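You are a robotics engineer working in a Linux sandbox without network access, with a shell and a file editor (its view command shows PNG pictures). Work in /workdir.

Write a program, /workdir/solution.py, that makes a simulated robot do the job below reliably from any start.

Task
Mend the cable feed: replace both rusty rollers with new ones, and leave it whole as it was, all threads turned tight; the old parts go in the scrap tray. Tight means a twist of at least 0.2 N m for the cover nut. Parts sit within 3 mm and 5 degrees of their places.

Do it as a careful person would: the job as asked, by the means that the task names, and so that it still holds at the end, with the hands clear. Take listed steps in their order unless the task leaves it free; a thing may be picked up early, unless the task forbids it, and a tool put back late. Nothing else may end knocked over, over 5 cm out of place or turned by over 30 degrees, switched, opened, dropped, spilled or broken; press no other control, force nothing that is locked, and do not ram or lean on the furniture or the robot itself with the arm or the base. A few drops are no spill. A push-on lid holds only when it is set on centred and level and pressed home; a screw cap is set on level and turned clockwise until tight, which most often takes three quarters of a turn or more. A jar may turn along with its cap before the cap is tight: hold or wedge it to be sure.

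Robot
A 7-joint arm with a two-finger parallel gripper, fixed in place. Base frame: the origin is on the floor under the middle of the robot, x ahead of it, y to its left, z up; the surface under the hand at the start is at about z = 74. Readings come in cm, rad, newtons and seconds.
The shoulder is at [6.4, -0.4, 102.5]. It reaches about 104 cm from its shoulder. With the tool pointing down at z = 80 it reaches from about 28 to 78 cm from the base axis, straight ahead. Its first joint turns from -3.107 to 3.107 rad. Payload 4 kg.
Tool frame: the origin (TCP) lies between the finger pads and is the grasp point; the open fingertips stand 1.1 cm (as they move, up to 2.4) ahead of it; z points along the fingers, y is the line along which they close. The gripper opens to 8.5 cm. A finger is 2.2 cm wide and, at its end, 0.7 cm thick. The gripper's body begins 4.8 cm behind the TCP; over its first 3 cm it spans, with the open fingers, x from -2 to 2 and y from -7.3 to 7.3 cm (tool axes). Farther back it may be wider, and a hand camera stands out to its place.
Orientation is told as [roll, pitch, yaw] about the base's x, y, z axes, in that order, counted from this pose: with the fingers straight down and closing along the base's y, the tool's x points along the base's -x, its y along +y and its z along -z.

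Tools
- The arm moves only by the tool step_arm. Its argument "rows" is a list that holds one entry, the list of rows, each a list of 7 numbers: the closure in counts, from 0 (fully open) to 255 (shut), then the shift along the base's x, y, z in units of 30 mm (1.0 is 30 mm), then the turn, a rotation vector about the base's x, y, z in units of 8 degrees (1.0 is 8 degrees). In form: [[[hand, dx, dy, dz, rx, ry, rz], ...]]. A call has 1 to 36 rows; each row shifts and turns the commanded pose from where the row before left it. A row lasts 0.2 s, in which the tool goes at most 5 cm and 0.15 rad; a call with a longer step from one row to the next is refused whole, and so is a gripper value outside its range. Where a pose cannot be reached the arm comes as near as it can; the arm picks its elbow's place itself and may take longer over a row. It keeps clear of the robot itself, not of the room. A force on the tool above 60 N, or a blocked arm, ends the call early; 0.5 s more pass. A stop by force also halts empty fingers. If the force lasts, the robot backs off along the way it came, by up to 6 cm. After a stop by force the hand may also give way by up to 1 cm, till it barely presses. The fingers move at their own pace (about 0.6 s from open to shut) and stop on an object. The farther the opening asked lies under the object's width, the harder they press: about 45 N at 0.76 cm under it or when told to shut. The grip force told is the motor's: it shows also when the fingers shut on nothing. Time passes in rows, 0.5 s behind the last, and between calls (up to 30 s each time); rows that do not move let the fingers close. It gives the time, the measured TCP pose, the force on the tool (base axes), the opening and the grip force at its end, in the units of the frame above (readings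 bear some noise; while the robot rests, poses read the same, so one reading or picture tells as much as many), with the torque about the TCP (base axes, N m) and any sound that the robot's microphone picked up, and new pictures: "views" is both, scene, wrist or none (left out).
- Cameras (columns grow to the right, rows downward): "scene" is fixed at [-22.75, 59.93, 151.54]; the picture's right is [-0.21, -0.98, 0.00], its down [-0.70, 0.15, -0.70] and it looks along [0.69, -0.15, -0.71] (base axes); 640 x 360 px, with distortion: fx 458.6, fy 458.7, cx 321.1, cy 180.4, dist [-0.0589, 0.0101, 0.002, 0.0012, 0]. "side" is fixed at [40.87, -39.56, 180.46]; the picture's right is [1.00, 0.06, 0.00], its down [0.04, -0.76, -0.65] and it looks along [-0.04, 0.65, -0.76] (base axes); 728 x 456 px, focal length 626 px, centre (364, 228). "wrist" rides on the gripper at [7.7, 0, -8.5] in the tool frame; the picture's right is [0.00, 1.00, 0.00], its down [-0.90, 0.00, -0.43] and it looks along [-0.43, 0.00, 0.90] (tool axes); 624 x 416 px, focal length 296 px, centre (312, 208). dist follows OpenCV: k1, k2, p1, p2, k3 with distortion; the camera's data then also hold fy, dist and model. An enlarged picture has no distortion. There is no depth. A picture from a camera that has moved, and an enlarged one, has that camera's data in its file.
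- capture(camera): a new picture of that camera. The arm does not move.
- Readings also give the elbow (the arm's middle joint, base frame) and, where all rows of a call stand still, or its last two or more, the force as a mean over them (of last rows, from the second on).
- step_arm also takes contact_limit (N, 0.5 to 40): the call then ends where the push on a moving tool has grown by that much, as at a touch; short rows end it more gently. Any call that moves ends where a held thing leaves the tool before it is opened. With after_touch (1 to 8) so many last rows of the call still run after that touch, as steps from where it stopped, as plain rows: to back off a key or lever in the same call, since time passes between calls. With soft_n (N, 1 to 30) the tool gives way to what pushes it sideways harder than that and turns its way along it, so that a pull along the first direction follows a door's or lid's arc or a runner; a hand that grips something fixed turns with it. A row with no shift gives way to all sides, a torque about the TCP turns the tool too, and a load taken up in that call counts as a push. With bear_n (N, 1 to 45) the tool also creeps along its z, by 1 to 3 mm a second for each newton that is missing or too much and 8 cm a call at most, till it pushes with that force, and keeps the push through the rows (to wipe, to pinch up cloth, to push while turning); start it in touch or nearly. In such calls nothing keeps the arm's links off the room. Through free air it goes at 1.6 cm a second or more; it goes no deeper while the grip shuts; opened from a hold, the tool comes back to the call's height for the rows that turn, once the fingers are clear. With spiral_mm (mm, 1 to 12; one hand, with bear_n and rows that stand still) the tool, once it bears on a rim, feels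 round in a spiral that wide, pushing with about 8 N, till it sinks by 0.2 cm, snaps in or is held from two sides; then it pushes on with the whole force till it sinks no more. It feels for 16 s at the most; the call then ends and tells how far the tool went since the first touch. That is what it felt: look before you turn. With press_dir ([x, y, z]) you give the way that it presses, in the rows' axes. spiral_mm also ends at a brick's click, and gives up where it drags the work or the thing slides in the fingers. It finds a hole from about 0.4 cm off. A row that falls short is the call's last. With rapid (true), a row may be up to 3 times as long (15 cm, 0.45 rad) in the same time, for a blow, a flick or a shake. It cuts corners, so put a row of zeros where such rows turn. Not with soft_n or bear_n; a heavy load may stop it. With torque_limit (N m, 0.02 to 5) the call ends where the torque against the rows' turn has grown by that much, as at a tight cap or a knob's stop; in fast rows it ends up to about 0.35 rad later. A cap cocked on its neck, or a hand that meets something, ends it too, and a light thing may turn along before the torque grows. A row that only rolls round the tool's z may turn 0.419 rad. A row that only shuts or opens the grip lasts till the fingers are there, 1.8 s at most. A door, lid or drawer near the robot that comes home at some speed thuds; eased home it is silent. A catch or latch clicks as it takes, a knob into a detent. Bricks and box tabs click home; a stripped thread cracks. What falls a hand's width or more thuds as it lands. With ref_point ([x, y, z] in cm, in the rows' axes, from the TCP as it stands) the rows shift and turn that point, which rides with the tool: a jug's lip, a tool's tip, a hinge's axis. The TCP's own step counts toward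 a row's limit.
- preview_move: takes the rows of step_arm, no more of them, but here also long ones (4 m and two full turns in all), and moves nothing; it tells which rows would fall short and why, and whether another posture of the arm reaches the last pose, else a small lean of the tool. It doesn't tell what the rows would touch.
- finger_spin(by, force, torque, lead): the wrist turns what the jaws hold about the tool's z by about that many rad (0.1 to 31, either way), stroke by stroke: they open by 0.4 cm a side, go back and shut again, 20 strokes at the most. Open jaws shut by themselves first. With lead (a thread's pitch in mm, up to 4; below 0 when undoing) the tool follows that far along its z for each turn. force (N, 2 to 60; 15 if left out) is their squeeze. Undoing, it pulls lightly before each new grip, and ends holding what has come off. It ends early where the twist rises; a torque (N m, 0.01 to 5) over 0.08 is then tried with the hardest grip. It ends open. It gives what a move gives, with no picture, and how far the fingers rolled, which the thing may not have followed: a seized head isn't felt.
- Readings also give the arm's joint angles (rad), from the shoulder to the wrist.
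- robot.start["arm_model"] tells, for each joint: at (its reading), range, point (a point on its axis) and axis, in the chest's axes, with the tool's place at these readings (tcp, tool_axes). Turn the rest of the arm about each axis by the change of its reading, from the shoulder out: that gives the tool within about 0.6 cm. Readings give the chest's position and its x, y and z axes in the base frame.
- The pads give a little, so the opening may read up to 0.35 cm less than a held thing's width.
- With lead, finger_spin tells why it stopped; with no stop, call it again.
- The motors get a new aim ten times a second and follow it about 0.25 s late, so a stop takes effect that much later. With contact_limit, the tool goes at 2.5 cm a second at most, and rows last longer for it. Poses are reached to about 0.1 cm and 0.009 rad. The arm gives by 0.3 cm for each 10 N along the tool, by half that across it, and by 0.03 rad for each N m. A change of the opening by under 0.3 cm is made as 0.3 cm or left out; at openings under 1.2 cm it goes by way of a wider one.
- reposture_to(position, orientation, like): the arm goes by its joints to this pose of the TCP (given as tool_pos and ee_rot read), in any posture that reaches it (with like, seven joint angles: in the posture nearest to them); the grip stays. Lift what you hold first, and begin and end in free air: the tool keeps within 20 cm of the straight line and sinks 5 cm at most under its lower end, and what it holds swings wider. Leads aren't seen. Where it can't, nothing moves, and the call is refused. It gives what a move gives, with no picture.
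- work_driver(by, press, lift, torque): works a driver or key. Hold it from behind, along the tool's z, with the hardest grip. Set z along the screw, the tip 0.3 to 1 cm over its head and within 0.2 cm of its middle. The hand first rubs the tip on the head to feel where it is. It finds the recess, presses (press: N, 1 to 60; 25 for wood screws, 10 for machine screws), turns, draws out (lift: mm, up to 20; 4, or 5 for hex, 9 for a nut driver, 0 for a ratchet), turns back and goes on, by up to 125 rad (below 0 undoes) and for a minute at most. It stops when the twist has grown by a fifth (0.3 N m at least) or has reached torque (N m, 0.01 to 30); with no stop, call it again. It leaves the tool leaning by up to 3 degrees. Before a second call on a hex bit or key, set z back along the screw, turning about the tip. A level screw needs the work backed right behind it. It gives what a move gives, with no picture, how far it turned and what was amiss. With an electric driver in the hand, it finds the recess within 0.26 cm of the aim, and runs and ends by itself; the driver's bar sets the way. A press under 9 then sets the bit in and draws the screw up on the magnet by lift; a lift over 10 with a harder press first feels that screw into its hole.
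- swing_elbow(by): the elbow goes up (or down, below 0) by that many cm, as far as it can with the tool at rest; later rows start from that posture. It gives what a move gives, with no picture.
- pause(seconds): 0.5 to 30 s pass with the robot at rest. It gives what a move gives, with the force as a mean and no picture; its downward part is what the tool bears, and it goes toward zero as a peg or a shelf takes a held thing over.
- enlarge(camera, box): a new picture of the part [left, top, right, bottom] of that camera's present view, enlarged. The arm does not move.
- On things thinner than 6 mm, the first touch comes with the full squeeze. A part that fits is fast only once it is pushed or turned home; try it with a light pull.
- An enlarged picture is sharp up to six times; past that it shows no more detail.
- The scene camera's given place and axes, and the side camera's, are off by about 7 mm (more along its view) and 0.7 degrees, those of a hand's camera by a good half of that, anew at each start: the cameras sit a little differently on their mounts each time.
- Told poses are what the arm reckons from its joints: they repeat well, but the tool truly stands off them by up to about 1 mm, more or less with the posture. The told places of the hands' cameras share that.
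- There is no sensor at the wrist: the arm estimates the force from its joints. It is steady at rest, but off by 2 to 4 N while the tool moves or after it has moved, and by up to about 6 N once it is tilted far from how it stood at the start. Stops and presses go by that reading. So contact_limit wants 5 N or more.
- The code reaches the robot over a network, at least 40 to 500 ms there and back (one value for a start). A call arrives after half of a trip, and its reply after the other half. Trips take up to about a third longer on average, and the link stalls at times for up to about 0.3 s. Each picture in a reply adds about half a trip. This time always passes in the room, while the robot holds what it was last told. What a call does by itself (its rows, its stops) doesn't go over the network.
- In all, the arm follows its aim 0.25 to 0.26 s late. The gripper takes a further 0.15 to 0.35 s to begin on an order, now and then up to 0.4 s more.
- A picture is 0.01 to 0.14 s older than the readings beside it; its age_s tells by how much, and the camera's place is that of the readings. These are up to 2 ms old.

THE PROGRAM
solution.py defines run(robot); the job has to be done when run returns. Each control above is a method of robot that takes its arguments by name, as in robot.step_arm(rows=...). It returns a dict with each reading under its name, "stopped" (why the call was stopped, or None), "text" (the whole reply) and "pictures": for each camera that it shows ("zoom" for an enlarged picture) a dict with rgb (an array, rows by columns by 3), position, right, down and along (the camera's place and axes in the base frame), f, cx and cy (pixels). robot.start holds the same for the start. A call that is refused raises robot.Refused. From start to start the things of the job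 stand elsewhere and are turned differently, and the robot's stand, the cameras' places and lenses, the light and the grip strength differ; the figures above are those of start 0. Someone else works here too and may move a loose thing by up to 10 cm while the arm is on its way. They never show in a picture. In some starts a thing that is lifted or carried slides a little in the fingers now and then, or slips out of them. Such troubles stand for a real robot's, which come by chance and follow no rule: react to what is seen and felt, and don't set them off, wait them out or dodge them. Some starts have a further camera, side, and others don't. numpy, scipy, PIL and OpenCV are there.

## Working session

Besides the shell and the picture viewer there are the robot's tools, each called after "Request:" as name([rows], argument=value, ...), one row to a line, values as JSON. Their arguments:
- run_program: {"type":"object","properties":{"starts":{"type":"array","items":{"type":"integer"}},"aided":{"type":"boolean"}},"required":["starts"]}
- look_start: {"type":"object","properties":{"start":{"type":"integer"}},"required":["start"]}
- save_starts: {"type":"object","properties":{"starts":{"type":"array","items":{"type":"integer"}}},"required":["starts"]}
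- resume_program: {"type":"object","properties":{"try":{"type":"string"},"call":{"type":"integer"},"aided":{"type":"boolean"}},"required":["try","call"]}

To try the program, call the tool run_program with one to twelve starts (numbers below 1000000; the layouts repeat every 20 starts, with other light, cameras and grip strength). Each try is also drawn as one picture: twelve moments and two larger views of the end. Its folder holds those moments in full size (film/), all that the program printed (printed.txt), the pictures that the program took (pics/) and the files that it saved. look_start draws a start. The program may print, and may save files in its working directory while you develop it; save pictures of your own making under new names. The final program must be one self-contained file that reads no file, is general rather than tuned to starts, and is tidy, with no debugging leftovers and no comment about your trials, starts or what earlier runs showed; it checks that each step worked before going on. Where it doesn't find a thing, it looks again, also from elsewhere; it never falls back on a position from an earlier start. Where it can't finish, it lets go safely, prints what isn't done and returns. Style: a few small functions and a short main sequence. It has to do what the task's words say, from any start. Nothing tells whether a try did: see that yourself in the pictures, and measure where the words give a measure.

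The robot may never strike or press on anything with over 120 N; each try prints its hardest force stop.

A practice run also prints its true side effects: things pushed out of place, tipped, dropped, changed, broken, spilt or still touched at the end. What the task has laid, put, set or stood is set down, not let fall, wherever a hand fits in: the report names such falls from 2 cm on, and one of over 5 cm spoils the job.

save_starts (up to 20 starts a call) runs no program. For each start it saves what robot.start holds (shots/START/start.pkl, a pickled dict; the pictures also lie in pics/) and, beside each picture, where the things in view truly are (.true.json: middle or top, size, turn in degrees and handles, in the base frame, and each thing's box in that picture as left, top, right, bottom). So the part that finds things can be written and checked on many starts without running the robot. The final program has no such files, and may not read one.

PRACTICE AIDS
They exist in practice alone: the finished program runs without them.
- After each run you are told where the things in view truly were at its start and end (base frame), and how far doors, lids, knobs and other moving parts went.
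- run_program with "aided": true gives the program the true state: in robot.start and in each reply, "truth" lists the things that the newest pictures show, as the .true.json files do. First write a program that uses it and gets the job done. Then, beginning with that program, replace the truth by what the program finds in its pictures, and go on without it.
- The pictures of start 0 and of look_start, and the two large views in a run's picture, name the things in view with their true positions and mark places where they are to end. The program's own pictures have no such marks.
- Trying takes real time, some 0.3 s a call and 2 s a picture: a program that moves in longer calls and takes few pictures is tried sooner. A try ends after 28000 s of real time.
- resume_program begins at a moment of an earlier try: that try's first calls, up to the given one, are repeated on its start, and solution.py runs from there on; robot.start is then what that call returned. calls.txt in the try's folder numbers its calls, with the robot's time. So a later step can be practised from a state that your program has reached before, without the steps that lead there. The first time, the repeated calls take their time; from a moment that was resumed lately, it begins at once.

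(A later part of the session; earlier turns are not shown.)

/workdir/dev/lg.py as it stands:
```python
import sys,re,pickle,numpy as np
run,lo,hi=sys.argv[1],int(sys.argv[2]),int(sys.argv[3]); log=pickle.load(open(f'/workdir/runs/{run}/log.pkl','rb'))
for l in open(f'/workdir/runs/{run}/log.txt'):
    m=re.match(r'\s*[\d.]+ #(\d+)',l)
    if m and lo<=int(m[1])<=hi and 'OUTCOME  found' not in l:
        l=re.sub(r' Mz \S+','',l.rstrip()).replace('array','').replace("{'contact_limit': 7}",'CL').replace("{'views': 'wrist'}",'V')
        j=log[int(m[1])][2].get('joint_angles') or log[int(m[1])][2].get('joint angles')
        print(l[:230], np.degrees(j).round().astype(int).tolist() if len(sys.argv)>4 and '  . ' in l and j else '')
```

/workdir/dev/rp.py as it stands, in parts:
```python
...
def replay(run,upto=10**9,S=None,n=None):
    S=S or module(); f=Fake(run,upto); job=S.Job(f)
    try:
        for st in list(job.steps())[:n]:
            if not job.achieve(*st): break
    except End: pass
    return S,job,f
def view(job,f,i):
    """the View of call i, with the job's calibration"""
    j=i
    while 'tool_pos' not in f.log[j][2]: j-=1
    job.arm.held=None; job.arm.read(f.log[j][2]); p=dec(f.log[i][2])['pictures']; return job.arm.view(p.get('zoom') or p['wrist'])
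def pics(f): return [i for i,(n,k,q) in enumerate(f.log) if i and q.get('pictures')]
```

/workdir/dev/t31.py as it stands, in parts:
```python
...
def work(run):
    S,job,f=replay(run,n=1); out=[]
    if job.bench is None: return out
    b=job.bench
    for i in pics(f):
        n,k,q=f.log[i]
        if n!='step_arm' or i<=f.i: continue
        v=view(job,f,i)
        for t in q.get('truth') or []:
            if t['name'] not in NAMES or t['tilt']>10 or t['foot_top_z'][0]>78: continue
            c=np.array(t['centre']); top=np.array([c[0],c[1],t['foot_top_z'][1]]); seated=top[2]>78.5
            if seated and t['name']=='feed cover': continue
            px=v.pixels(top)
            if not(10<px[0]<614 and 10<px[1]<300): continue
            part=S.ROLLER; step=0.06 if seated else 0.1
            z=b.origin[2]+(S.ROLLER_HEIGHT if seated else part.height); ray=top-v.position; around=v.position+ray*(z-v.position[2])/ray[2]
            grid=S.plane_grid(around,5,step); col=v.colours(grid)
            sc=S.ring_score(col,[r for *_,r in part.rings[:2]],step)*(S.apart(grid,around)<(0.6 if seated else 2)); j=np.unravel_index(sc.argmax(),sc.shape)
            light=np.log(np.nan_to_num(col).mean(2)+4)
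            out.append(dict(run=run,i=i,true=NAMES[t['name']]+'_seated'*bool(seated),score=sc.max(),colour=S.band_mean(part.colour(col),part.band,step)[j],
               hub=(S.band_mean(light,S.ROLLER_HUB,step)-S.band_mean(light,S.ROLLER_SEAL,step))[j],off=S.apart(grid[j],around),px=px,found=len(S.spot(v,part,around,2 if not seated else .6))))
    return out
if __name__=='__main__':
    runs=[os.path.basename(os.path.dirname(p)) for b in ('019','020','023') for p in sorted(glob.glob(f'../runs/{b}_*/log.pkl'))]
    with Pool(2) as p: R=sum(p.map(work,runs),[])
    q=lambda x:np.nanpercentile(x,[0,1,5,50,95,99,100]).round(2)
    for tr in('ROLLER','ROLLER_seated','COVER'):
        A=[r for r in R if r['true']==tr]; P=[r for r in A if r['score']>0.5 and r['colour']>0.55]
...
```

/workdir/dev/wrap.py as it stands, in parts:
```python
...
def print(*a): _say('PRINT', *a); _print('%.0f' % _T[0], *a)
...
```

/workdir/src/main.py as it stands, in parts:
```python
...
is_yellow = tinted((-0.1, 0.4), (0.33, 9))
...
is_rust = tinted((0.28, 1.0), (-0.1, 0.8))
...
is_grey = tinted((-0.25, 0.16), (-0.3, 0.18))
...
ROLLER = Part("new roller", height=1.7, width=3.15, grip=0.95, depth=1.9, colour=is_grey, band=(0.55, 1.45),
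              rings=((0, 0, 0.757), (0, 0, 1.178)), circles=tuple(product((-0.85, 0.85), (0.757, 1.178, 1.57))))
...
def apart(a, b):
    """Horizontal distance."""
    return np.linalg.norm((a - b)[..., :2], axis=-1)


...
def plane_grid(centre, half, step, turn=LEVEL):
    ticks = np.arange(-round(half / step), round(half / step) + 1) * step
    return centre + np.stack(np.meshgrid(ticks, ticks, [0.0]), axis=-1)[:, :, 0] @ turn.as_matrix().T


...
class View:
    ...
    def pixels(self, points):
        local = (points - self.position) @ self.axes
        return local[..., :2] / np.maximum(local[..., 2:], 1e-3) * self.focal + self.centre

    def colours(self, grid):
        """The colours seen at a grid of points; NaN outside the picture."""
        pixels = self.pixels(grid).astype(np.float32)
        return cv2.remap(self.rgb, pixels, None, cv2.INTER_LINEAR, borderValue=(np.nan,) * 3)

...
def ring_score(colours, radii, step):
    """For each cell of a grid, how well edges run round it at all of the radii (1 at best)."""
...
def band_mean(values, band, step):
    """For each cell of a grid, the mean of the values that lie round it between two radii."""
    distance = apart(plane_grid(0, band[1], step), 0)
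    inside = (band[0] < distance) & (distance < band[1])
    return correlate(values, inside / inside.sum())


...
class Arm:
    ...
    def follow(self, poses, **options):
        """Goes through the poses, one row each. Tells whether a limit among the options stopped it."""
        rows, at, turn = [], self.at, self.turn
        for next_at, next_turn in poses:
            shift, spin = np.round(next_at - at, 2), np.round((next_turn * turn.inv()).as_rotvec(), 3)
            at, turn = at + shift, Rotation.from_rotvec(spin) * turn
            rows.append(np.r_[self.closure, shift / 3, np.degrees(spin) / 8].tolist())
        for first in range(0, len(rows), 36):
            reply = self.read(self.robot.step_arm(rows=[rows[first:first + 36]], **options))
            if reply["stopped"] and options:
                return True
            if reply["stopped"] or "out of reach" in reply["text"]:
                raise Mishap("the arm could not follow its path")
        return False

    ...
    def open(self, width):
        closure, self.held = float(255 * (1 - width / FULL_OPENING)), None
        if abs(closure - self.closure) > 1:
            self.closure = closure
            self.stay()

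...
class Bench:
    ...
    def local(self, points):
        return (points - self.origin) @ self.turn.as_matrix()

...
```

Request:
run_program(starts=[7071,100,101,103,104,106,108,110,115,117,118,119], aided=true)

```text
start 7071: the program ran to its end; ended at 990 s after 420 calls; force stops 0; side effects: none; picture: runs/029_start7071/film.png
truly, at the start (base frame, cm): feed roller middle [40.0, 40.1, 78.2], turned -45.0 degrees; feed roller middle [33.7, 26.6, 74.8], turned 162.0 degrees; feed roller middle [26.5, 52.4, 74.8], turned -134.0 degrees; feed cover middle [38.5, 38.5, 80.9], turned -45.0 degrees; cover nut middle [34.9, 42.2, 80.9], turned -45.0 degrees; cover nut middle [42.2, 34.9, 80.9], turned -45.0 degrees; rusty roller middle [36.5, 39.1, 78.2], turned -45.0 degrees; rusty roller middle [39.1, 36.5, 78.2], turned -45.0 degrees; scrap top [59.8, 18.6, 74.4], turned -35.0 degrees; leaflet middle [50.7, 53.5, 87.3], turned -44.0 degrees
truly, at the end (base frame, cm): feed roller middle [40.0, 40.1, 78.2], turned -45.0 degrees; feed roller middle [39.1, 36.5, 78.2], turned -137.0 degrees; feed roller middle [36.5, 39.1, 78.2], turned 113.0 degrees; feed cover middle [38.5, 38.6, 80.9], turned -45.0 degrees; cover nut middle [42.2, 34.9, 80.9], turned -159.0 degrees; cover nut middle [34.9, 42.2, 80.9], turned -144.0 degrees; rusty roller middle [58.4, 16.6, 75.2], turned 25.0 degrees; rusty roller middle [61.3, 20.7, 75.2], turned -94.0 degrees; scrap top [59.8, 18.6, 74.4], turned -35.0 degrees; leaflet middle [50.7, 53.5, 87.3], turned -44.0 degrees; scrap tray middle [59.8, 18.6, 75.4], turned -35.0 degrees
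990 The feed is mended.

start 100: the program ran to its end; ended at 1007 s after 457 calls; force stops 0; side effects: none; picture: runs/029_start100/film.png
truly, at the start (base frame, cm): feed roller middle [40.0, 47.1, 78.2], turned -45.0 degrees; feed roller middle [39.5, 30.9, 74.8], turned 49.0 degrees; feed roller middle [28.5, 73.2, 74.8], turned -127.0 degrees; feed cover middle [38.5, 45.6, 80.9], turned -45.0 degrees; cover nut middle [34.9, 49.3, 80.9], turned -45.0 degrees; cover nut middle [42.2, 41.9, 80.9], turned -45.0 degrees; rusty roller middle [36.5, 46.2, 78.2], turned -45.0 degrees; rusty roller middle [39.1, 43.5, 78.2], turned -45.0 degrees; scrap top [54.6, 30.5, 74.4], turned -37.0 degrees; scrap tray middle [54.6, 30.5, 75.4], turned -37.0 degrees
truly, at the end (base frame, cm): feed roller middle [40.0, 47.1, 78.2], turned -45.0 degrees; feed roller middle [36.5, 46.2, 78.2], turned -9.0 degrees; feed roller middle [39.1, 43.6, 78.2], turned 50.0 degrees; feed cover middle [38.6, 45.7, 80.9], turned -45.0 degrees; cover nut middle [42.2, 41.9, 80.9], turned -162.0 degrees; cover nut middle [34.9, 49.3, 80.9], turned -149.0 degrees; rusty roller middle [56.1, 32.6, 75.2], turned 22.0 degrees; rusty roller middle [53.2, 28.5, 75.2], turned -98.0 degrees; scrap top [54.6, 30.5, 74.4], turned -37.0 degrees; leaflet middle [55.8, 55.7, 87.3], turned -45.0 degrees; scrap tray middle [54.6, 30.5, 75.4], turned -37.0 degrees
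500 fit a new roller: the new roller sits askew in the fingers
1006 The feed is mended.

start 101: the program ran to its end; ended at 963 s after 397 calls; force stops 0; side effects: none; picture: runs/029_start101/film.png
truly, at the start (base frame, cm): feed roller middle [57.4, 33.2, 74.8], turned -162.0 degrees; feed roller middle [24.8, 48.4, 74.8], turned 0.0 degrees; feed cover middle [45.6, 38.5, 80.9], turned -45.0 degrees; cover nut middle [41.9, 42.2, 80.9], turned -45.0 degrees; cover nut middle [49.3, 34.9, 80.9], turned -45.0 degrees; rusty roller middle [43.5, 39.1, 78.2], turned -45.0 degrees; rusty roller middle [46.2, 36.5, 78.2], turned -45.0 degrees; scrap top [60.1, 17.8, 74.4], turned -32.0 degrees; scrap tray middle [60.1, 17.8, 75.4], turned -32.0 degrees
truly, at the end (base frame, cm): feed roller middle [47.1, 40.1, 78.2], turned -45.0 degrees; feed roller middle [46.2, 36.4, 78.2], turned 117.0 degrees; feed roller middle [43.5, 39.1, 78.2], turned -82.0 degrees; feed cover middle [45.7, 38.5, 80.9], turned -45.0 degrees; cover nut middle [49.3, 34.9, 80.9], turned -152.0 degrees; cover nut middle [41.9, 42.2, 80.9], turned -142.0 degrees; rusty roller middle [58.8, 15.7, 75.2], turned 27.0 degrees; rusty roller middle [61.4, 20.0, 75.2], turned -89.0 degrees; scrap top [60.1, 17.8, 74.4], turned -32.0 degrees; leaflet middle [59.6, 52.2, 87.3], turned -46.0 degrees; scrap tray middle [60.1, 17.8, 75.4], turned -32.0 degrees
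962 The feed is mended.

start 103: the program ran to its end; ended at 1045 s after 436 calls; force stops 0; side effects: none; picture: runs/029_start103/film.png
truly, at the start (base frame, cm): feed roller middle [40.1, 33.0, 78.2], turned -45.0 degrees; feed roller middle [25.8, 56.0, 74.8], turned -173.0 degrees; feed roller middle [26.6, 27.8, 74.8], turned 102.0 degrees; feed cover middle [38.5, 31.5, 80.9], turned -45.0 degrees; cover nut middle [34.9, 35.1, 80.9], turned -45.0 degrees; cover nut middle [42.2, 27.8, 80.9], turned -45.0 degrees; rusty roller middle [36.5, 32.0, 78.2], turned -45.0 degrees; rusty roller middle [39.1, 29.4, 78.2], turned -45.0 degrees; scrap top [49.6, 9.5, 74.4], turned -29.0 degrees; scrap tray middle [49.6, 9.5, 75.4], turned -29.0 degrees
truly, at the end (base frame, cm): feed roller middle [40.1, 33.0, 78.2], turned -45.0 degrees; feed roller middle [36.5, 32.0, 78.2], turned 122.0 degrees; feed roller middle [39.1, 29.4, 78.2], turned 154.0 degrees; feed cover middle [38.6, 31.5, 80.9], turned -45.0 degrees; cover nut middle [42.2, 27.8, 80.9], turned -145.0 degrees; cover nut middle [34.9, 35.1, 80.9], turned -138.0 degrees; rusty roller middle [48.5, 7.4, 75.2], turned 24.0 degrees; rusty roller middle [50.8, 11.8, 75.2], turned -89.0 degrees; scrap top [49.6, 9.5, 74.4], turned -29.0 degrees; leaflet middle [52.6, 45.5, 87.3], turned -45.0 degrees; scrap tray middle [49.6, 9.5, 75.4], turned -29.0 degrees
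426 scrap a rusty roller: the rusty roller slipped out of the fingers
1045 The feed is mended.

start 104: the program ran to its end; ended at 987 s after 412 calls; force stops 0; side effects: none; picture: runs/029_start104/film.png
truly, at the start (base frame, cm): feed roller middle [47.1, 54.2, 78.2], turned -45.0 degrees; feed roller middle [37.8, 64.4, 74.8], turned -72.0 degrees; feed roller middle [27.6, 59.1, 74.8], turned -69.0 degrees; feed cover middle [45.6, 52.7, 80.9], turned -45.0 degrees; cover nut middle [41.9, 56.4, 80.9], turned -45.0 degrees; cover nut middle [49.3, 49.0, 80.9], turned -45.0 degrees; rusty roller middle [43.5, 53.2, 78.2], turned -45.0 degrees; rusty roller middle [46.2, 50.6, 78.2], turned -45.0 degrees; scrap top [59.0, 30.2, 74.4], turned -35.0 degrees
truly, at the end (base frame, cm): feed roller middle [47.1, 54.2, 78.2], turned -45.0 degrees; feed roller middle [46.1, 50.6, 78.2], turned -75.0 degrees; feed roller middle [43.6, 53.2, 78.2], turned -153.0 degrees; feed cover middle [45.5, 52.7, 80.9], turned -45.0 degrees; cover nut middle [49.3, 49.0, 80.9], turned -162.0 degrees; cover nut middle [41.9, 56.4, 80.9], turned 120.0 degrees; rusty roller middle [57.6, 28.2, 75.2], turned 23.0 degrees; rusty roller middle [60.5, 32.4, 75.2], turned -93.0 degrees; scrap top [59.0, 30.2, 74.4], turned -35.0 degrees; leaflet middle [59.6, 66.7, 87.3], turned -45.0 degrees; scrap tray middle [59.0, 30.2, 75.4], turned -35.0 degrees
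987 The feed is mended.

start 106: the program ran to its end; ended at 891 s after 417 calls; force stops 0; side effects: none; picture: runs/029_start106/film.png
truly, at the start (base frame, cm): feed roller middle [35.4, 43.1, 74.8], turned -144.0 degrees; feed roller middle [29.6, 40.2, 74.8], turned 66.0 degrees; feed cover middle [52.7, 31.5, 80.9], turned -45.0 degrees; cover nut middle [49.0, 35.1, 80.9], turned -45.0 degrees; cover nut middle [56.4, 27.8, 80.9], turned -45.0 degrees; rusty roller middle [50.6, 32.0, 78.2], turned -45.0 degrees; rusty roller middle [53.2, 29.4, 78.2], turned -45.0 degrees; scrap top [63.7, 10.1, 74.4], turned -48.0 degrees; scrap tray middle [63.7, 10.1, 75.4], turned -48.0 degrees
truly, at the end (base frame, cm): feed roller middle [54.2, 33.0, 78.2], turned -45.0 degrees; feed roller middle [50.6, 32.0, 78.2], turned 146.0 degrees; feed roller middle [53.2, 29.3, 78.2], turned 110.0 degrees; feed cover middle [52.7, 31.4, 80.9], turned -45.0 degrees; cover nut middle [56.4, 27.8, 80.9], turned -139.0 degrees; cover nut middle [49.0, 35.1, 80.9], turned -156.0 degrees; rusty roller middle [65.6, 11.8, 75.2], turned 10.0 degrees; rusty roller middle [62.0, 8.4, 75.2], turned -106.0 degrees; scrap top [63.7, 10.1, 74.4], turned -48.0 degrees; leaflet middle [66.2, 46.1, 87.3], turned -44.0 degrees; scrap tray middle [63.7, 10.1, 75.4], turned -48.0 degrees
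891 The feed is mended.

start 108: the program ran to its end; ended at 913 s after 413 calls; force stops 0; side effects: none; picture: runs/029_start108/film.png
truly, at the start (base frame, cm): feed roller middle [30.2, 34.2, 74.8], turned 175.0 degrees; feed roller middle [60.3, 23.6, 74.8], turned -12.0 degrees; feed cover middle [45.6, 31.5, 80.9], turned -45.0 degrees; cover nut middle [41.9, 35.1, 80.9], turned -45.0 degrees; cover nut middle [49.3, 27.8, 80.9], turned -45.0 degrees; rusty roller middle [43.5, 32.0, 78.2], turned -45.0 degrees; rusty roller middle [46.2, 29.4, 78.2], turned -45.0 degrees; scrap top [65.6, 11.2, 74.4], turned -37.0 degrees
truly, at the end (base frame, cm): feed roller middle [47.1, 33.0, 78.2], turned -45.0 degrees; feed roller middle [43.6, 32.0, 78.2], turned 106.0 degrees; feed roller middle [46.2, 29.3, 78.2], turned -167.0 degrees; feed cover middle [45.6, 31.5, 80.9], turned -45.0 degrees; cover nut middle [41.9, 35.1, 80.9], turned -148.0 degrees; cover nut middle [49.3, 27.8, 80.9], turned -131.0 degrees; rusty roller middle [67.2, 13.2, 75.2], turned 22.0 degrees; rusty roller middle [64.2, 9.3, 75.2], turned -96.0 degrees; scrap top [65.6, 11.2, 74.4], turned -37.0 degrees; leaflet middle [58.6, 45.7, 87.3], turned -46.0 degrees; scrap tray middle [65.6, 11.2, 75.4], turned -37.0 degrees
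913 The feed is mended.

start 110: the program ran to its end; ended at 979 s after 458 calls; force stops 0; side effects: none; picture: runs/029_start110/film.png
truly, at the start (base frame, cm): feed roller middle [54.2, 40.1, 78.2], turned -45.0 degrees; feed roller middle [52.0, 49.3, 74.8], turned 131.0 degrees; feed roller middle [60.7, 39.5, 74.8], turned 67.0 degrees; feed cover middle [52.7, 38.5, 80.9], turned -45.0 degrees; cover nut middle [49.0, 42.2, 80.9], turned -45.0 degrees; cover nut middle [56.3, 34.9, 80.9], turned -45.0 degrees; rusty roller middle [50.6, 39.1, 78.2], turned -45.0 degrees; rusty roller middle [53.2, 36.5, 78.2], turned -45.0 degrees; scrap top [66.1, 18.7, 74.4], turned -63.0 degrees
truly, at the end (base frame, cm): feed roller middle [54.2, 40.1, 78.2], turned -45.0 degrees; feed roller middle [50.6, 39.1, 78.2], turned -141.0 degrees; feed roller middle [53.2, 36.5, 78.2], turned -73.0 degrees; feed cover middle [52.7, 38.6, 80.9], turned -45.0 degrees; cover nut middle [56.3, 34.9, 80.9], turned -145.0 degrees; cover nut middle [49.0, 42.2, 80.9], turned -135.0 degrees; rusty roller middle [64.0, 17.6, 75.2], turned -3.0 degrees; rusty roller middle [68.4, 20.0, 75.2], turned 6.0 degrees; scrap top [66.1, 18.7, 74.4], turned -63.0 degrees; leaflet middle [66.1, 53.7, 87.3], turned -45.0 degrees; scrap tray middle [66.1, 18.7, 75.4], turned -63.0 degrees
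343 scrap a rusty roller: the rusty roller slipped out of the fingers
979 The feed is mended.

start 115: the program ran to its end; ended at 822 s after 413 calls; force stops 0; side effects: none; picture: runs/029_start115/film.png
truly, at the start (base frame, cm): feed roller middle [23.1, 34.2, 74.8], turned -94.0 degrees; feed roller middle [16.7, 49.1, 74.8], turned 108.0 degrees; feed cover middle [38.5, 31.5, 80.9], turned -45.0 degrees; cover nut middle [34.9, 35.1, 80.9], turned -45.0 degrees; cover nut middle [42.2, 27.8, 80.9], turned -45.0 degrees; rusty roller middle [36.5, 32.0, 78.2], turned -45.0 degrees; rusty roller middle [39.1, 29.4, 78.2], turned -45.0 degrees; scrap top [49.8, 16.0, 74.4], turned -65.0 degrees; scrap tray middle [49.8, 16.0, 75.4], turned -65.0 degrees
truly, at the end (base frame, cm): feed roller middle [40.1, 33.0, 78.2], turned -45.0 degrees; feed roller middle [39.0, 29.4, 78.2], turned -53.0 degrees; feed roller middle [36.5, 32.0, 78.2], turned 17.0 degrees; feed cover middle [38.5, 31.5, 80.9], turned -45.0 degrees; cover nut middle [34.9, 35.2, 80.9], turned -152.0 degrees; cover nut middle [42.2, 27.8, 80.9], turned -137.0 degrees; rusty roller middle [47.7, 15.0, 75.2], turned -7.0 degrees; rusty roller middle [52.2, 17.1, 75.2], turned -125.0 degrees; scrap top [49.8, 16.0, 74.4], turned -65.0 degrees; leaflet middle [51.8, 46.4, 87.3], turned -44.0 degrees; scrap tray middle [49.8, 16.0, 75.4], turned -65.0 degrees
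377 FALSE rusty roller [38.3 14.2 75.7] 198
488 FALSE rusty roller [38.3 14.1 75.7] 269
822 The feed is mended.

start 117: the program ran to its end; ended at 921 s after 426 calls; force stops 0; side effects: none; picture: runs/029_start117/film.png
truly, at the start (base frame, cm): feed roller middle [42.7, 59.3, 74.8], turned 167.0 degrees; feed roller middle [32.8, 49.2, 74.8], turned 2.0 degrees; feed cover middle [49.1, 27.9, 80.9], turned -45.0 degrees; cover nut middle [45.5, 31.6, 80.9], turned -45.0 degrees; cover nut middle [52.8, 24.3, 80.9], turned -45.0 degrees; rusty roller middle [47.1, 28.5, 78.2], turned -45.0 degrees; rusty roller middle [49.7, 25.9, 78.2], turned -45.0 degrees; scrap top [66.5, 7.1, 74.4], turned -25.0 degrees; scrap tray middle [66.5, 7.1, 75.4], turned -25.0 degrees
truly, at the end (base frame, cm): feed roller middle [50.7, 29.5, 78.2], turned -45.0 degrees; feed roller middle [47.1, 28.5, 78.2], turned -115.0 degrees; feed roller middle [49.7, 25.8, 78.2], turned 45.0 degrees; feed cover middle [49.2, 28.0, 80.9], turned -45.0 degrees; cover nut middle [52.8, 24.3, 80.9], turned -134.0 degrees; cover nut middle [45.5, 31.6, 80.9], turned -127.0 degrees; rusty roller middle [65.6, 4.9, 75.2], turned 34.0 degrees; rusty roller middle [67.7, 9.5, 75.2], turned -84.0 degrees; scrap top [66.6, 7.1, 74.4], turned -25.0 degrees; leaflet middle [65.8, 38.2, 87.3], turned -45.0 degrees; scrap tray middle [66.6, 7.1, 75.4], turned -25.0 degrees
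309 take off the cover: the cover slipped out of the fingers
921 The feed is mended.

start 118: the program ran to its end; ended at 944 s after 414 calls; force stops 0; side effects: none; picture: runs/029_start118/film.png
truly, at the start (base frame, cm): feed roller middle [32.3, 53.1, 74.8], turned -88.0 degrees; feed roller middle [24.4, 61.6, 74.8], turned -161.0 degrees; feed cover middle [45.6, 38.5, 80.9], turned -45.0 degrees; cover nut middle [41.9, 42.2, 80.9], turned -45.0 degrees; cover nut middle [49.3, 34.9, 80.9], turned -45.0 degrees; rusty roller middle [43.5, 39.1, 78.2], turned -45.0 degrees; rusty roller middle [46.2, 36.5, 78.2], turned -45.0 degrees; scrap top [53.4, 22.5, 74.4], turned -6.0 degrees
truly, at the end (base frame, cm): feed roller middle [47.1, 40.1, 78.2], turned -45.0 degrees; feed roller middle [46.1, 36.4, 78.2], turned -62.0 degrees; feed roller middle [43.6, 39.1, 78.2], turned -119.0 degrees; feed cover middle [45.6, 38.6, 80.9], turned -45.0 degrees; cover nut middle [41.9, 42.2, 80.9], turned -147.0 degrees; cover nut middle [49.3, 34.9, 80.9], turned -24.0 degrees; rusty roller middle [53.2, 20.2, 75.2], turned 53.0 degrees; rusty roller middle [53.7, 25.2, 75.2], turned -66.0 degrees; scrap top [53.4, 22.5, 74.4], turned -6.0 degrees; leaflet middle [59.6, 52.6, 87.3], turned -45.0 degrees; scrap tray middle [53.4, 22.5, 75.4], turned -6.0 degrees
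943 The feed is mended.

start 119: the program ran to its end; ended at 959 s after 406 calls; force stops 0; side effects: none; picture: runs/029_start119/film.png
truly, at the start (base frame, cm): feed roller middle [53.1, 25.0, 74.8], turned -9.0 degrees; feed roller middle [44.6, 33.3, 74.8], turned -61.0 degrees; feed cover middle [56.2, 35.0, 80.9], turned -45.0 degrees; cover nut middle [52.5, 38.7, 80.9], turned -45.0 degrees; cover nut middle [59.9, 31.3, 80.9], turned -45.0 degrees; rusty roller middle [54.1, 35.6, 78.2], turned -45.0 degrees; rusty roller middle [56.8, 32.9, 78.2], turned -45.0 degrees; scrap top [75.1, 14.5, 74.4], turned -50.0 degrees; scrap tray middle [75.1, 14.5, 75.4], turned -50.0 degrees
truly, at the end (base frame, cm): feed roller middle [57.7, 36.5, 78.2], turned -45.0 degrees; feed roller middle [56.8, 33.0, 78.2], turned 68.0 degrees; feed roller middle [54.2, 35.6, 78.2], turned -116.0 degrees; feed cover middle [56.2, 35.0, 80.9], turned -45.0 degrees; cover nut middle [59.9, 31.3, 80.9], turned -143.0 degrees; cover nut middle [52.5, 38.7, 80.9], turned -133.0 degrees; rusty roller middle [73.3, 13.0, 75.2], turned 9.0 degrees; rusty roller middle [77.1, 16.2, 75.2], turned -109.0 degrees; scrap top [75.1, 14.5, 74.4], turned -50.0 degrees; leaflet middle [69.5, 49.2, 87.3], turned -45.0 degrees; scrap tray middle [75.1, 14.5, 75.4], turned -50.0 degrees
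958 The feed is mended.
```

```bash
cd /workdir/dev && cat > t32.py <<'E'
from rp import *
S,job,f=replay('029_start115',n=1)
ims=[]
for i in (198,269):
    v=view(job,f,i); p=np.array([38.3,14.2,job.bench.origin[2]+1.7]); px=v.pixels(p); print(px, job.bench.local(p))
    im=v.rgb[:,:,::-1].astype(np.uint8).copy(); cv2.circle(im,tuple(px.astype(int).tolist()),22,(255,0,255),1); ims.append(im)
    g=S.plane_grid(p,4,0.1); c=v.colours(g); print(S.ring_score(c,[.757,1.178],.1).max())
    z=cv2.resize(np.nan_to_num(c)[::-1,:,::-1].astype(np.uint8),(624,416)); ims.append(z)
cv2.imwrite('../tmp/m2.png',np.vstack([np.hstack(ims[:2]),np.hstack(ims[2:])]))
E
python3 t32.py; cd ..; grep -n "PRINT" runs/029_start117/log.txt | head; python3 dev/lg.py 029_start117 140 185 | cut -c1-170
```

```text
[401.91674401 217.41688483] [ 11.98967707 -12.34399885   1.7       ]
0.6081659
[401.42807826 217.78223635] [ 11.98967707 -12.34399885   1.7       ]
0.581642
201: 308.8 #132 PRINT take off the cover: the cover slipped out of the fingers
645: 920.9 #426 PRINT The feed is mended.
 320.8 #140    . step_a 1  [49.15, 27.88, 86.99] [  -0.2    0.  -135.1] F [0.4, -1.0, -0.9] w 4.41 0.0 
 323.3 #141    . step_a 9 CL [49.16, 27.88, 84.92] [  -0.2   -0.1 -134.6] F [0.5, -1.0, 0.2] w 4.41 0.1 
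 325.7 #142    . step_a 9 CL [49.18, 27.94, 82.77] [   0.2    0.3 -134.6] F [0.9, -1.9, 1.1] w 4.41 0.0 
 327.6 #143    . step_a 1  [49.18, 27.96, 82.76] [   0.4    0.  -134.7] F [1.5, -1.5, -0.1] w 3.01 38.5 
 329.8 #144    . step_a 8 {'contact_limit': 12} [49.14, 27.94, 85.86] [   0.5    0.  -134.7] F [0.1, -2.4, -2.1] w 3.01 39.1 
 329.8 #144 TRUTH feed cover [49.1, 27.9, 84.0] yaw -45.0 tilt 0 inhand 
 329.8 #144 parking cover [49.14 27.94 85.86] -> [36.74 25.91 76.92] 
 330.7 #145    . step_a 1  [49.07, 27.9, 86.96] [  -0.1    0.1 -134.6] F [0.3, -2.3, -1.7] w 3.01 38.8 
 330.7 #145 TRUTH feed cover [49.0, 27.9, 85.1] yaw -45.0 tilt 1 inhand 
 332.6 #146    . step_a 6  [36.78, 25.89, 81.38] [  -0.1    0.1 -134.6] F [0.7, -1.5, -2.1] w 3.01 39.0 
 332.6 #146 TRUTH feed cover [36.7, 25.9, 79.5] yaw -45.0 tilt 1 inhand 
 333.5 #147    . step_a 1  [36.81, 25.9, 81.41] [  -0.2    0.1 -134.7] F [0.8, -0.9, -1.9] w 3.01 39.1 
 333.5 #148 hold -> ([ 0.07 -0.01 -0.34],R[-0.  -0.8  0.4]) 
 336.4 #149    . step_a 1  [36.78, 25.97, 79.21] [   0.2    0.5 -134.6] F [0.3, -1.7, -1.1] w 3.01 38.6 
 336.4 #149 TRUTH feed cover [36.7, 25.9, 77.3] yaw -45.0 tilt 1 inhand 
 337.3 #150    . step_a 1  [36.85, 26.01, 78.25] [  -0.2    0.8 -135.2] F [-0.2, -2.4, -2.0] w 3.01 38.1 
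 337.3 #150 TRUTH feed cover [36.8, 26.0, 76.4] yaw -45.0 tilt 1 inhand 
 339.4 #151    . step_a 6 CL [36.84, 26.05, 77.36] [   0.1    0.7 -135.2] F [-0.4, -1.6, 1.4] w 3.01 38.7 TOUCH 
 339.4 #151 TRUTH feed cover [36.8, 26.0, 75.5] yaw -46.0 tilt 0 inhand 
 340.8 #152    . step_a 2 CL [36.85, 26.03, 77.35] [   0.1    0.8 -135.2] F [0.5, -2.9, -2.6] w 3.01 39.1 TOUCH 
 340.8 #152 lower [36.74 25.91 76.92] -134.63 0.40 ([ 0.07 -0.01 -0.34],R[-0.  -0.8  0.4]) -> 77.26 
 342.1 #153    . step_a 1  [36.85, 26.03, 77.36] [   0.1    0.8 -135.2] F [0.4, -2.9, -2.6] w 3.99 0.1 
 343.3 #154    . step_a 3  [36.76, 25.93, 86.9] [   0.1    0.3 -135.2] F [0.1, -1.3, -0.8] w 3.99 0.0 
 344.2 #155    . step_a 1  [36.81, 25.98, 86.99] [  -0.3   -0.1 -135.2] F [1.6, -2.9, -1.8] w 3.99 0.0 
 345.1 #156    . step_a 1 V [36.81, 25.98, 86.98] [  -0.3   -0.1 -135.2] F [1.6, -2.8, -1.9] w 3.99 0.0 
 346.8 #157    . step_a 4  [49.07, 27.92, 86.84] [  -0.1    0.  -134.7] F [-0.3, 0.1, -0.7] w 3.99 0.1 
 347.6 #158    . step_a 1 V [49.09, 27.93, 86.87] [   0.     0.2 -134.7] F [0.9, -0.9, 0.1] w 3.99 0.1 
 347.6 #158 spot cover [49.14 27.91 82.32] 0.25 -> () 
 347.6 #158 achieve take off the cover -> True 
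 348.7 #159    . step_a 1  [47.01, 25.76, 87.01] [   0.1   -0.3 -134.7] F [0.0, -1.0, 0.2] w 3.99 0.1 
 349.5 #160    . step_a 1 V [46.99, 25.76, 86.96] [   0.1   -0.4 -134.7] F [2.6, -2.3, -0.2] w 3.99 0.1 
 349.5 #160 spot rusty roller [49.14 27.91 79.02] 3 -> ([49.68 25.81 79.02],[47.04 28.45 79.02]) 
 349.5 #160 standing_pose rusty roller [49.68 25.81 79.02] 0 -> ([49.68 25.81 79.02],0.00) 
 349.5 #160 standing_pose rusty roller [47.04 28.45 79.02] 0 -> ([47.01 28.45 79.02],0.00) 
 349.5 #160 achieve find the rusty rollers None -> True 
 352.0 #161    . step_a 8  [49.76, 25.82, 86.88] [  0.1   0.2 -75.3] F [-1.0, -1.5, -1.9] w 3.99 0.1 
 352.8 #162    . step_a 1 V [49.73, 25.8, 86.87] [  0.1   0.2 -75.5] F [-0.9, -1.5, -1.8] w 3.99 0.1 
 352.8 #162 spot rusty roller [49.68 25.81 79.02] 0.60 -> ([49.68 25.81 79.02]) 
 353.8 #163    . step_a 1  [49.73, 25.8, 86.88] [  0.1   0.2 -75.5] F [-0.9, -1.5, -1.9] w 3.99 0.0 
 358.2 #164    . step_a 19 CL [49.65, 25.81, 82.15] [  0.1   0.1 -75.5] F [-0.6, -1.2, 0.1] w 3.99 0.0 
 360.9 #165    . step_a 9 CL [49.74, 25.83, 79.98] [ -0.1  -0.3 -75.5] F [0.6, -1.7, 0.5] w 3.99 0.1 
 362.2 #166    . step_a 1  [49.74, 25.83, 79.98] [ -0.1  -0.3 -75.5] F [0.4, -2.1, 0.1] w 3.15 38.7 
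 364.2 #167    . step_a 7 {'contact_limit': 12} [49.72, 25.77, 82.72] [ -0.1  -0.3 -75.5] F [1.0, -1.4, -2.7] w 3.15 39.1 
 364.2 #167 TRUTH rusty roller [49.7, 25.8, 81.0] yaw -45.0 tilt 0 inhand 
 365.3 #168    . step_a 2  [49.72, 25.81, 86.84] [ -0.1   0.1 -75.5] F [2.5, -3.1, -1.6] w 3.15 38.7 
 365.3 #168 TRUTH rusty roller [49.7, 25.9, 85.1] yaw -45.0 tilt 0 inhand 
 368.4 #169    . step_a 12  [65.16, 4.49, 81.46] [   0.     0.2 -115. ] F [0.2, -0.5, -0.9] w 3.15 38.6 
 368.4 #169 TRUTH rusty roller [65.2, 4.6, 79.7] yaw -84.0 tilt 0 inhand 
 369.2 #170    . step_a 1 V [65.14, 4.5, 81.47] [   0.1    0.1 -115. ] F [0.8, -0.5, -1.7] w 3.15 38.5 
 369.2 #170 tray -> ([66.55  7.13 74.32],65.22,[13.9  10.91]) 
 370.7 #171    . step_a 3  [67.62, 9.45, 81.41] [  -0.1   -0.1 -114.4] F [-0.3, -2.5, -2.4] w 3.15 38.6 
 370.7 #171 TRUTH rusty roller [67.6, 9.5, 79.7] yaw -84.0 tilt 0 inhand 
 371.5 #172    . step_a 1  [67.61, 9.46, 81.42] [  -0.1    0.  -114.4] F [0.9, -2.7, -1.8] w 3.15 38.7 
 371.5 #173 hold -> ([ 0.   -0.   -0.92],R[0.  0.3 0. ]) 
 373.3 #174    . step_a 1  [67.62, 9.4, 78.99] [   0.    -0.4 -115. ] F [1.5, -1.1, -0.9] w 3.15 38.6 
 373.3 #174 TRUTH rusty roller [67.6, 9.5, 77.3] yaw -84.0 tilt 0 inhand 
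 374.2 #175    . step_a 1  [67.65, 9.4, 77.95] [   0.    -0.3 -115. ] F [-0.3, -0.5, -1.6] w 3.15 38.2 
 374.2 #175 TRUTH rusty roller [67.7, 9.5, 76.2] yaw -84.0 tilt 0 inhand 
 376.5 #176    . step_a 6 CL [67.59, 9.4, 76.98] [  -0.1   -0.3 -115. ] F [0.3, -1.9, 0.5] w 3.15 39.1 TOUCH 
 376.5 #176 TRUTH rusty roller [67.6, 9.4, 75.2] yaw -84.0 tilt 0 inhand 
 377.9 #177    . step_a 2 CL [67.68, 9.41, 76.99] [  -0.1   -0.3 -115. ] F [0.9, -2.3, 1.1] w 3.15 38.6 TOUCH 
 377.9 #177 lower [67.6   9.4  76.02] -114.78 0.40 ([ 0.   -0.   -0.92],R[0.  0.3 0. ]) -> 76.95 
 379.0 #178    . step_a 1  [67.55, 9.4, 77.0] [  -0.1   -0.3 -115. ] F [0.5, -2.0, -0.2] w 4.17 0.1 
 381.0 #179    . step_a 3  [67.59, 9.39, 86.8] [   0.2   -0.2 -115. ] F [0.7, -2.0, -0.4] w 4.17 0.0 
 382.9 #180    . step_a 2  [65.29, 4.35, 86.95] [   0.     0.3 -114.5] F [-0.1, -2.9, -0.5] w 4.17 0.0 
 383.7 #181    . step_a 1 V [65.28, 4.35, 86.94] [   0.     0.3 -114.5] F [-0.1, -2.8, -0.4] w 4.17 0.0 
 383.7 #181 tray -> ([66.55  7.11 74.32],65.38,[13.95 10.93]) 
 383.7 #181 spot rusty roller [66.55  7.11 76.02] 7 -> ([67.63  9.45 76.02]) 
 383.7 #181 achieve scrap a rusty roller -> True 
 386.8 #182    . step_a 11  [47.05, 28.51, 86.91] [  0.    0.  165.6] F [-0.1, -2.4, 0.5] w 4.17 0.1 
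 387.7 #183    . step_a 1 V [47.07, 28.54, 86.95] [ -0.1  -0.1 165.8] F [-0.4, -2.6, -0.4] w 4.17 0.1 
 387.7 #183 spot rusty roller [47.01 28.45 79.02] 0.60 -> ([47.01 28.51 79.02]) 
 389.2 #184    . step_a 1  [47.07, 28.54, 86.95] [ -0.1  -0.1 165.8] F [-0.5, -2.6, -0.3] w 3.88 0.1 
 393.9 #185    . step_a 20 CL [47.01, 28.4, 82.17] [ -0.1  -0.1 165.2] F [2.8, -1.4, -1.7] w 3.88 0.1 
```

View /workdir/tmp/m2.png

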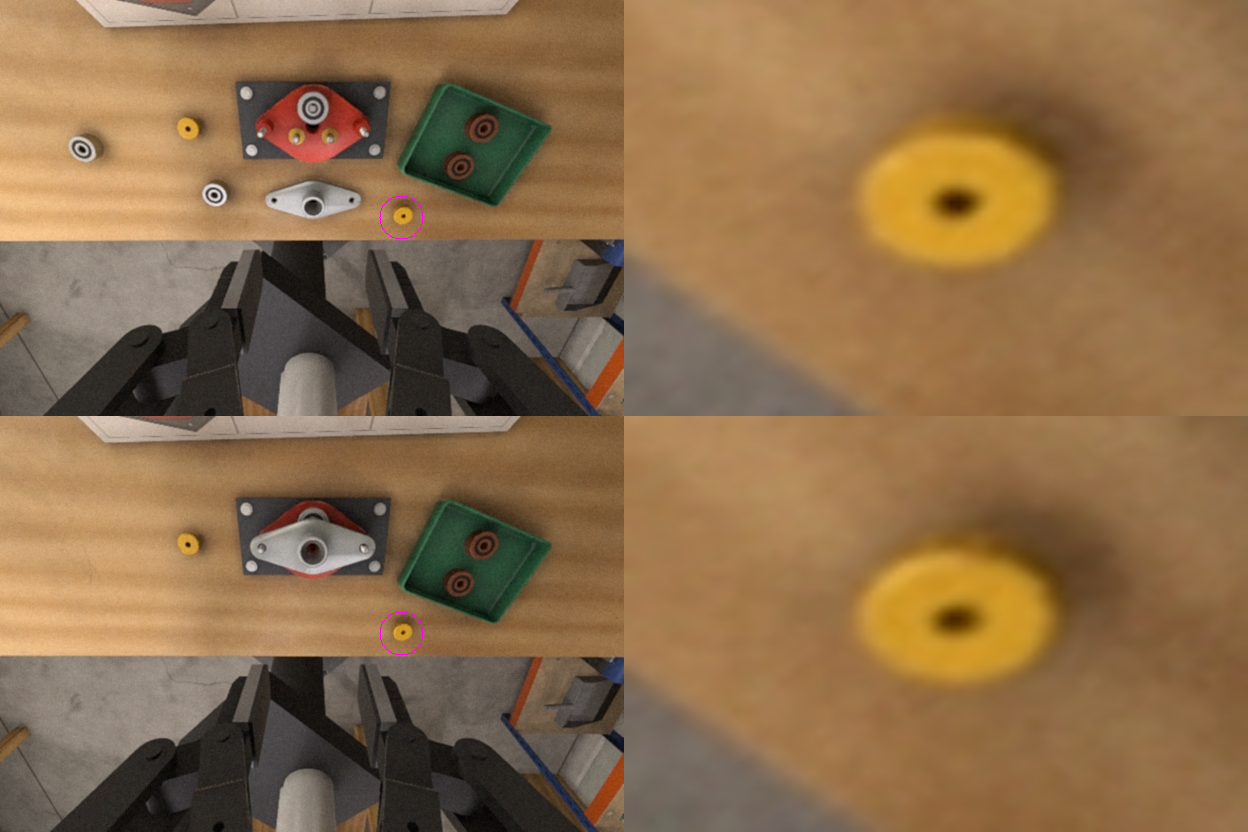

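```bash
cd /workdir/dev && cat > t33.py <<'E'
import glob,os,sys
from multiprocessing import Pool
from rp import *
cv2.setNumThreads(1)
NAMES={'feed roller':'ROLLER','feed cover':'COVER','rusty roller':'RUSTY','cover nut':'NUT'}
def work(run):
    S,job,f=replay(run,n=1); out=[]
    if job.bench is None: return out
    b=job.bench
    for i in pics(f):
        n,k,q=f.log[i]
        if n!='step_arm' or i<=f.i: continue
        v=view(job,f,i)
        for t in q.get('truth') or []:
            if t['name'] not in NAMES or t['tilt']>10 or t['foot_top_z'][0]>78: continue
            c=np.array(t['centre']); top=np.array([c[0],c[1],t['foot_top_z'][1]]); seated=top[2]>78.5
            if seated and 'roller' not in t['name']: continue
            px=v.pixels(top)
            if not(10<px[0]<614 and 10<px[1]<300): continue
            part=S.ROLLER; step=0.06 if seated else 0.1
            z=b.origin[2]+(S.ROLLER_HEIGHT if seated else part.height+0.4*(top[2]>75.9 and 'rusty' in t['name'])); ray=top-v.position; around=v.position+ray*(z-v.position[2])/ray[2]
            grid=S.plane_grid(around,5,step); col=v.colours(grid)
            sc=S.ring_score(col,[r for *_,r in part.rings[:2]],step)*(S.apart(grid,around)<(0.6 if seated else 2)); j=np.unravel_index(sc.argmax(),sc.shape)
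            L=np.log(np.nan_to_num(col)+4); bm=lambda x,band:S.band_mean(x,band,step)[j]
            H,SE,O=S.ROLLER_HUB,S.ROLLER_SEAL,(1.25,1.5)
            out.append(dict(run=run,i=i,true=NAMES[t['name']]+'_seated'*bool(seated),score=sc.max(),grey=bm(S.is_grey(col),S.ROLLER.band),rust=bm(S.is_rust(col),O),
               hubR=bm(L[...,0],H)-bm(L[...,0],SE),outR=bm(L[...,0],O)-bm(L[...,0],SE),yel=bm(S.is_yellow(col),SE),sealY=bm(L[...,1]-L[...,2],SE),off=S.apart(grid[j],around),px=px,dist=np.linalg.norm(ray)))
    return out
if __name__=='__main__':
    runs=[os.path.basename(os.path.dirname(p)) for b in ('019','020','023','029') for p in sorted(glob.glob(f'../runs/{b}_*/log.pkl'))]
    with Pool(2) as p: R=sum(p.map(work,runs),[])
    pickle.dump(R,open('../tmp/conf2.pkl','wb'))
    q=lambda x:np.nanpercentile(x,[0,1,5,50,95,99,100]).round(2)
    for tr in('ROLLER','ROLLER_seated','RUSTY','RUSTY_seated','COVER','NUT'):
        A=[r for r in R if r['true']==tr and r['score']>0.45 and (r['off']<0.25 or 'R' not in tr[0])]
        print(tr,len(A))
        for k in('score','grey','rust','hubR','outR','yel','sealY'): print('    %6s'%k,q([r[k] for r in A]))
E
OMP_NUM_THREADS=1 python3 t33.py 2>&1 | grep -v -i warn
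```

```text
diverged at 2 reposture_to step_arm
ROLLER 930
     score [0.46 0.6  0.92 0.96 0.98 0.98 0.98]
      grey [0.6  0.9  0.98 1.   1.   1.   1.  ]
      rust [-0.   -0.   -0.    0.    0.    0.    0.02]
      hubR [-0.25  0.43  0.68  0.99  1.22  1.4   1.59]
      outR [-0.09  0.29  0.72  1.05  1.25  1.4   1.6 ]
       yel [-0.   -0.   -0.   -0.    0.    0.    0.32]
     sealY [-0.16 -0.13 -0.11 -0.03  0.05  0.09  0.47]
ROLLER_seated 825
     score [0.45 0.51 0.63 0.98 0.99 0.99 0.99]
      grey [0.58 0.63 0.82 1.   1.   1.   1.  ]
      rust [-0.   -0.   -0.    0.    0.    0.01  0.04]
      hubR [-0.62  0.78  0.84  1.01  1.19  1.52  1.77]
      outR [-0.15  0.34  0.47  1.07  1.19  1.33  1.55]
       yel [-0.   -0.   -0.   -0.    0.    0.    0.01]
     sealY [-0.14 -0.13 -0.11 -0.03  0.03  0.06  0.07]
RUSTY 675
     score [0.49 0.52 0.66 0.95 0.97 0.97 0.97]
      grey [-0.   -0.    0.    0.19  0.36  0.39  0.48]
      rust [0.56 0.61 0.73 0.97 1.   1.   1.  ]
      hubR [0.17 0.37 0.51 0.74 0.98 1.28 1.5 ]
      outR [0.09 0.22 0.41 0.77 0.97 1.03 1.18]
       yel [-0.   -0.   -0.    0.    0.    0.01  0.07]
     sealY [-0.1  -0.08 -0.06  0.03  0.18  0.22  0.23]
RUSTY_seated 421
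     score [0.51 0.54 0.65 0.92 0.97 0.97 0.98]
      grey [0.01 0.19 0.23 0.34 0.44 0.47 0.52]
      rust [0.62 0.64 0.76 1.   1.   1.   1.  ]
      hubR [0.14 0.17 0.2  0.51 0.86 1.15 1.32]
      outR [-0.15  0.04  0.27  0.56  0.91  0.95  1.28]
       yel [-0.   -0.   -0.   -0.    0.    0.    0.01]
     sealY [-0.12 -0.11 -0.1  -0.04  0.03  0.06  0.07]
COVER 370
     score [0.45 0.47 0.49 0.66 0.78 0.81 0.85]
      grey [0.84 0.9  0.94 0.99 1.   1.   1.  ]
      rust [-0.   -0.   -0.    0.    0.    0.    0.06]
      hubR [-1.09 -1.05 -0.98 -0.71 -0.48 -0.28 -0.15]
      outR [-0.23 -0.03  0.03  0.16  0.33  0.46  0.62]
       yel [-0.   -0.   -0.    0.    0.    0.    0.01]
     sealY [-0.05 -0.04 -0.04  0.01  0.06  0.08  0.09]
NUT 1463
     score [0.45 0.47 0.49 0.53 0.63 0.69 0.74]
      grey [-0.   -0.   -0.    0.    0.03  0.08  0.16]
      rust [-0.   -0.   -0.    0.    0.19  0.49  0.61]
      hubR [-0.39 -0.11 -0.07 -0.    0.06  0.11  0.22]
      outR [-0.78 -0.47 -0.31 -0.2  -0.12 -0.08  0.28]
       yel [0.68 0.88 0.94 1.   1.   1.   1.  ]
     sealY [0.48 0.64 0.72 0.96 1.25 1.35 1.66]
```

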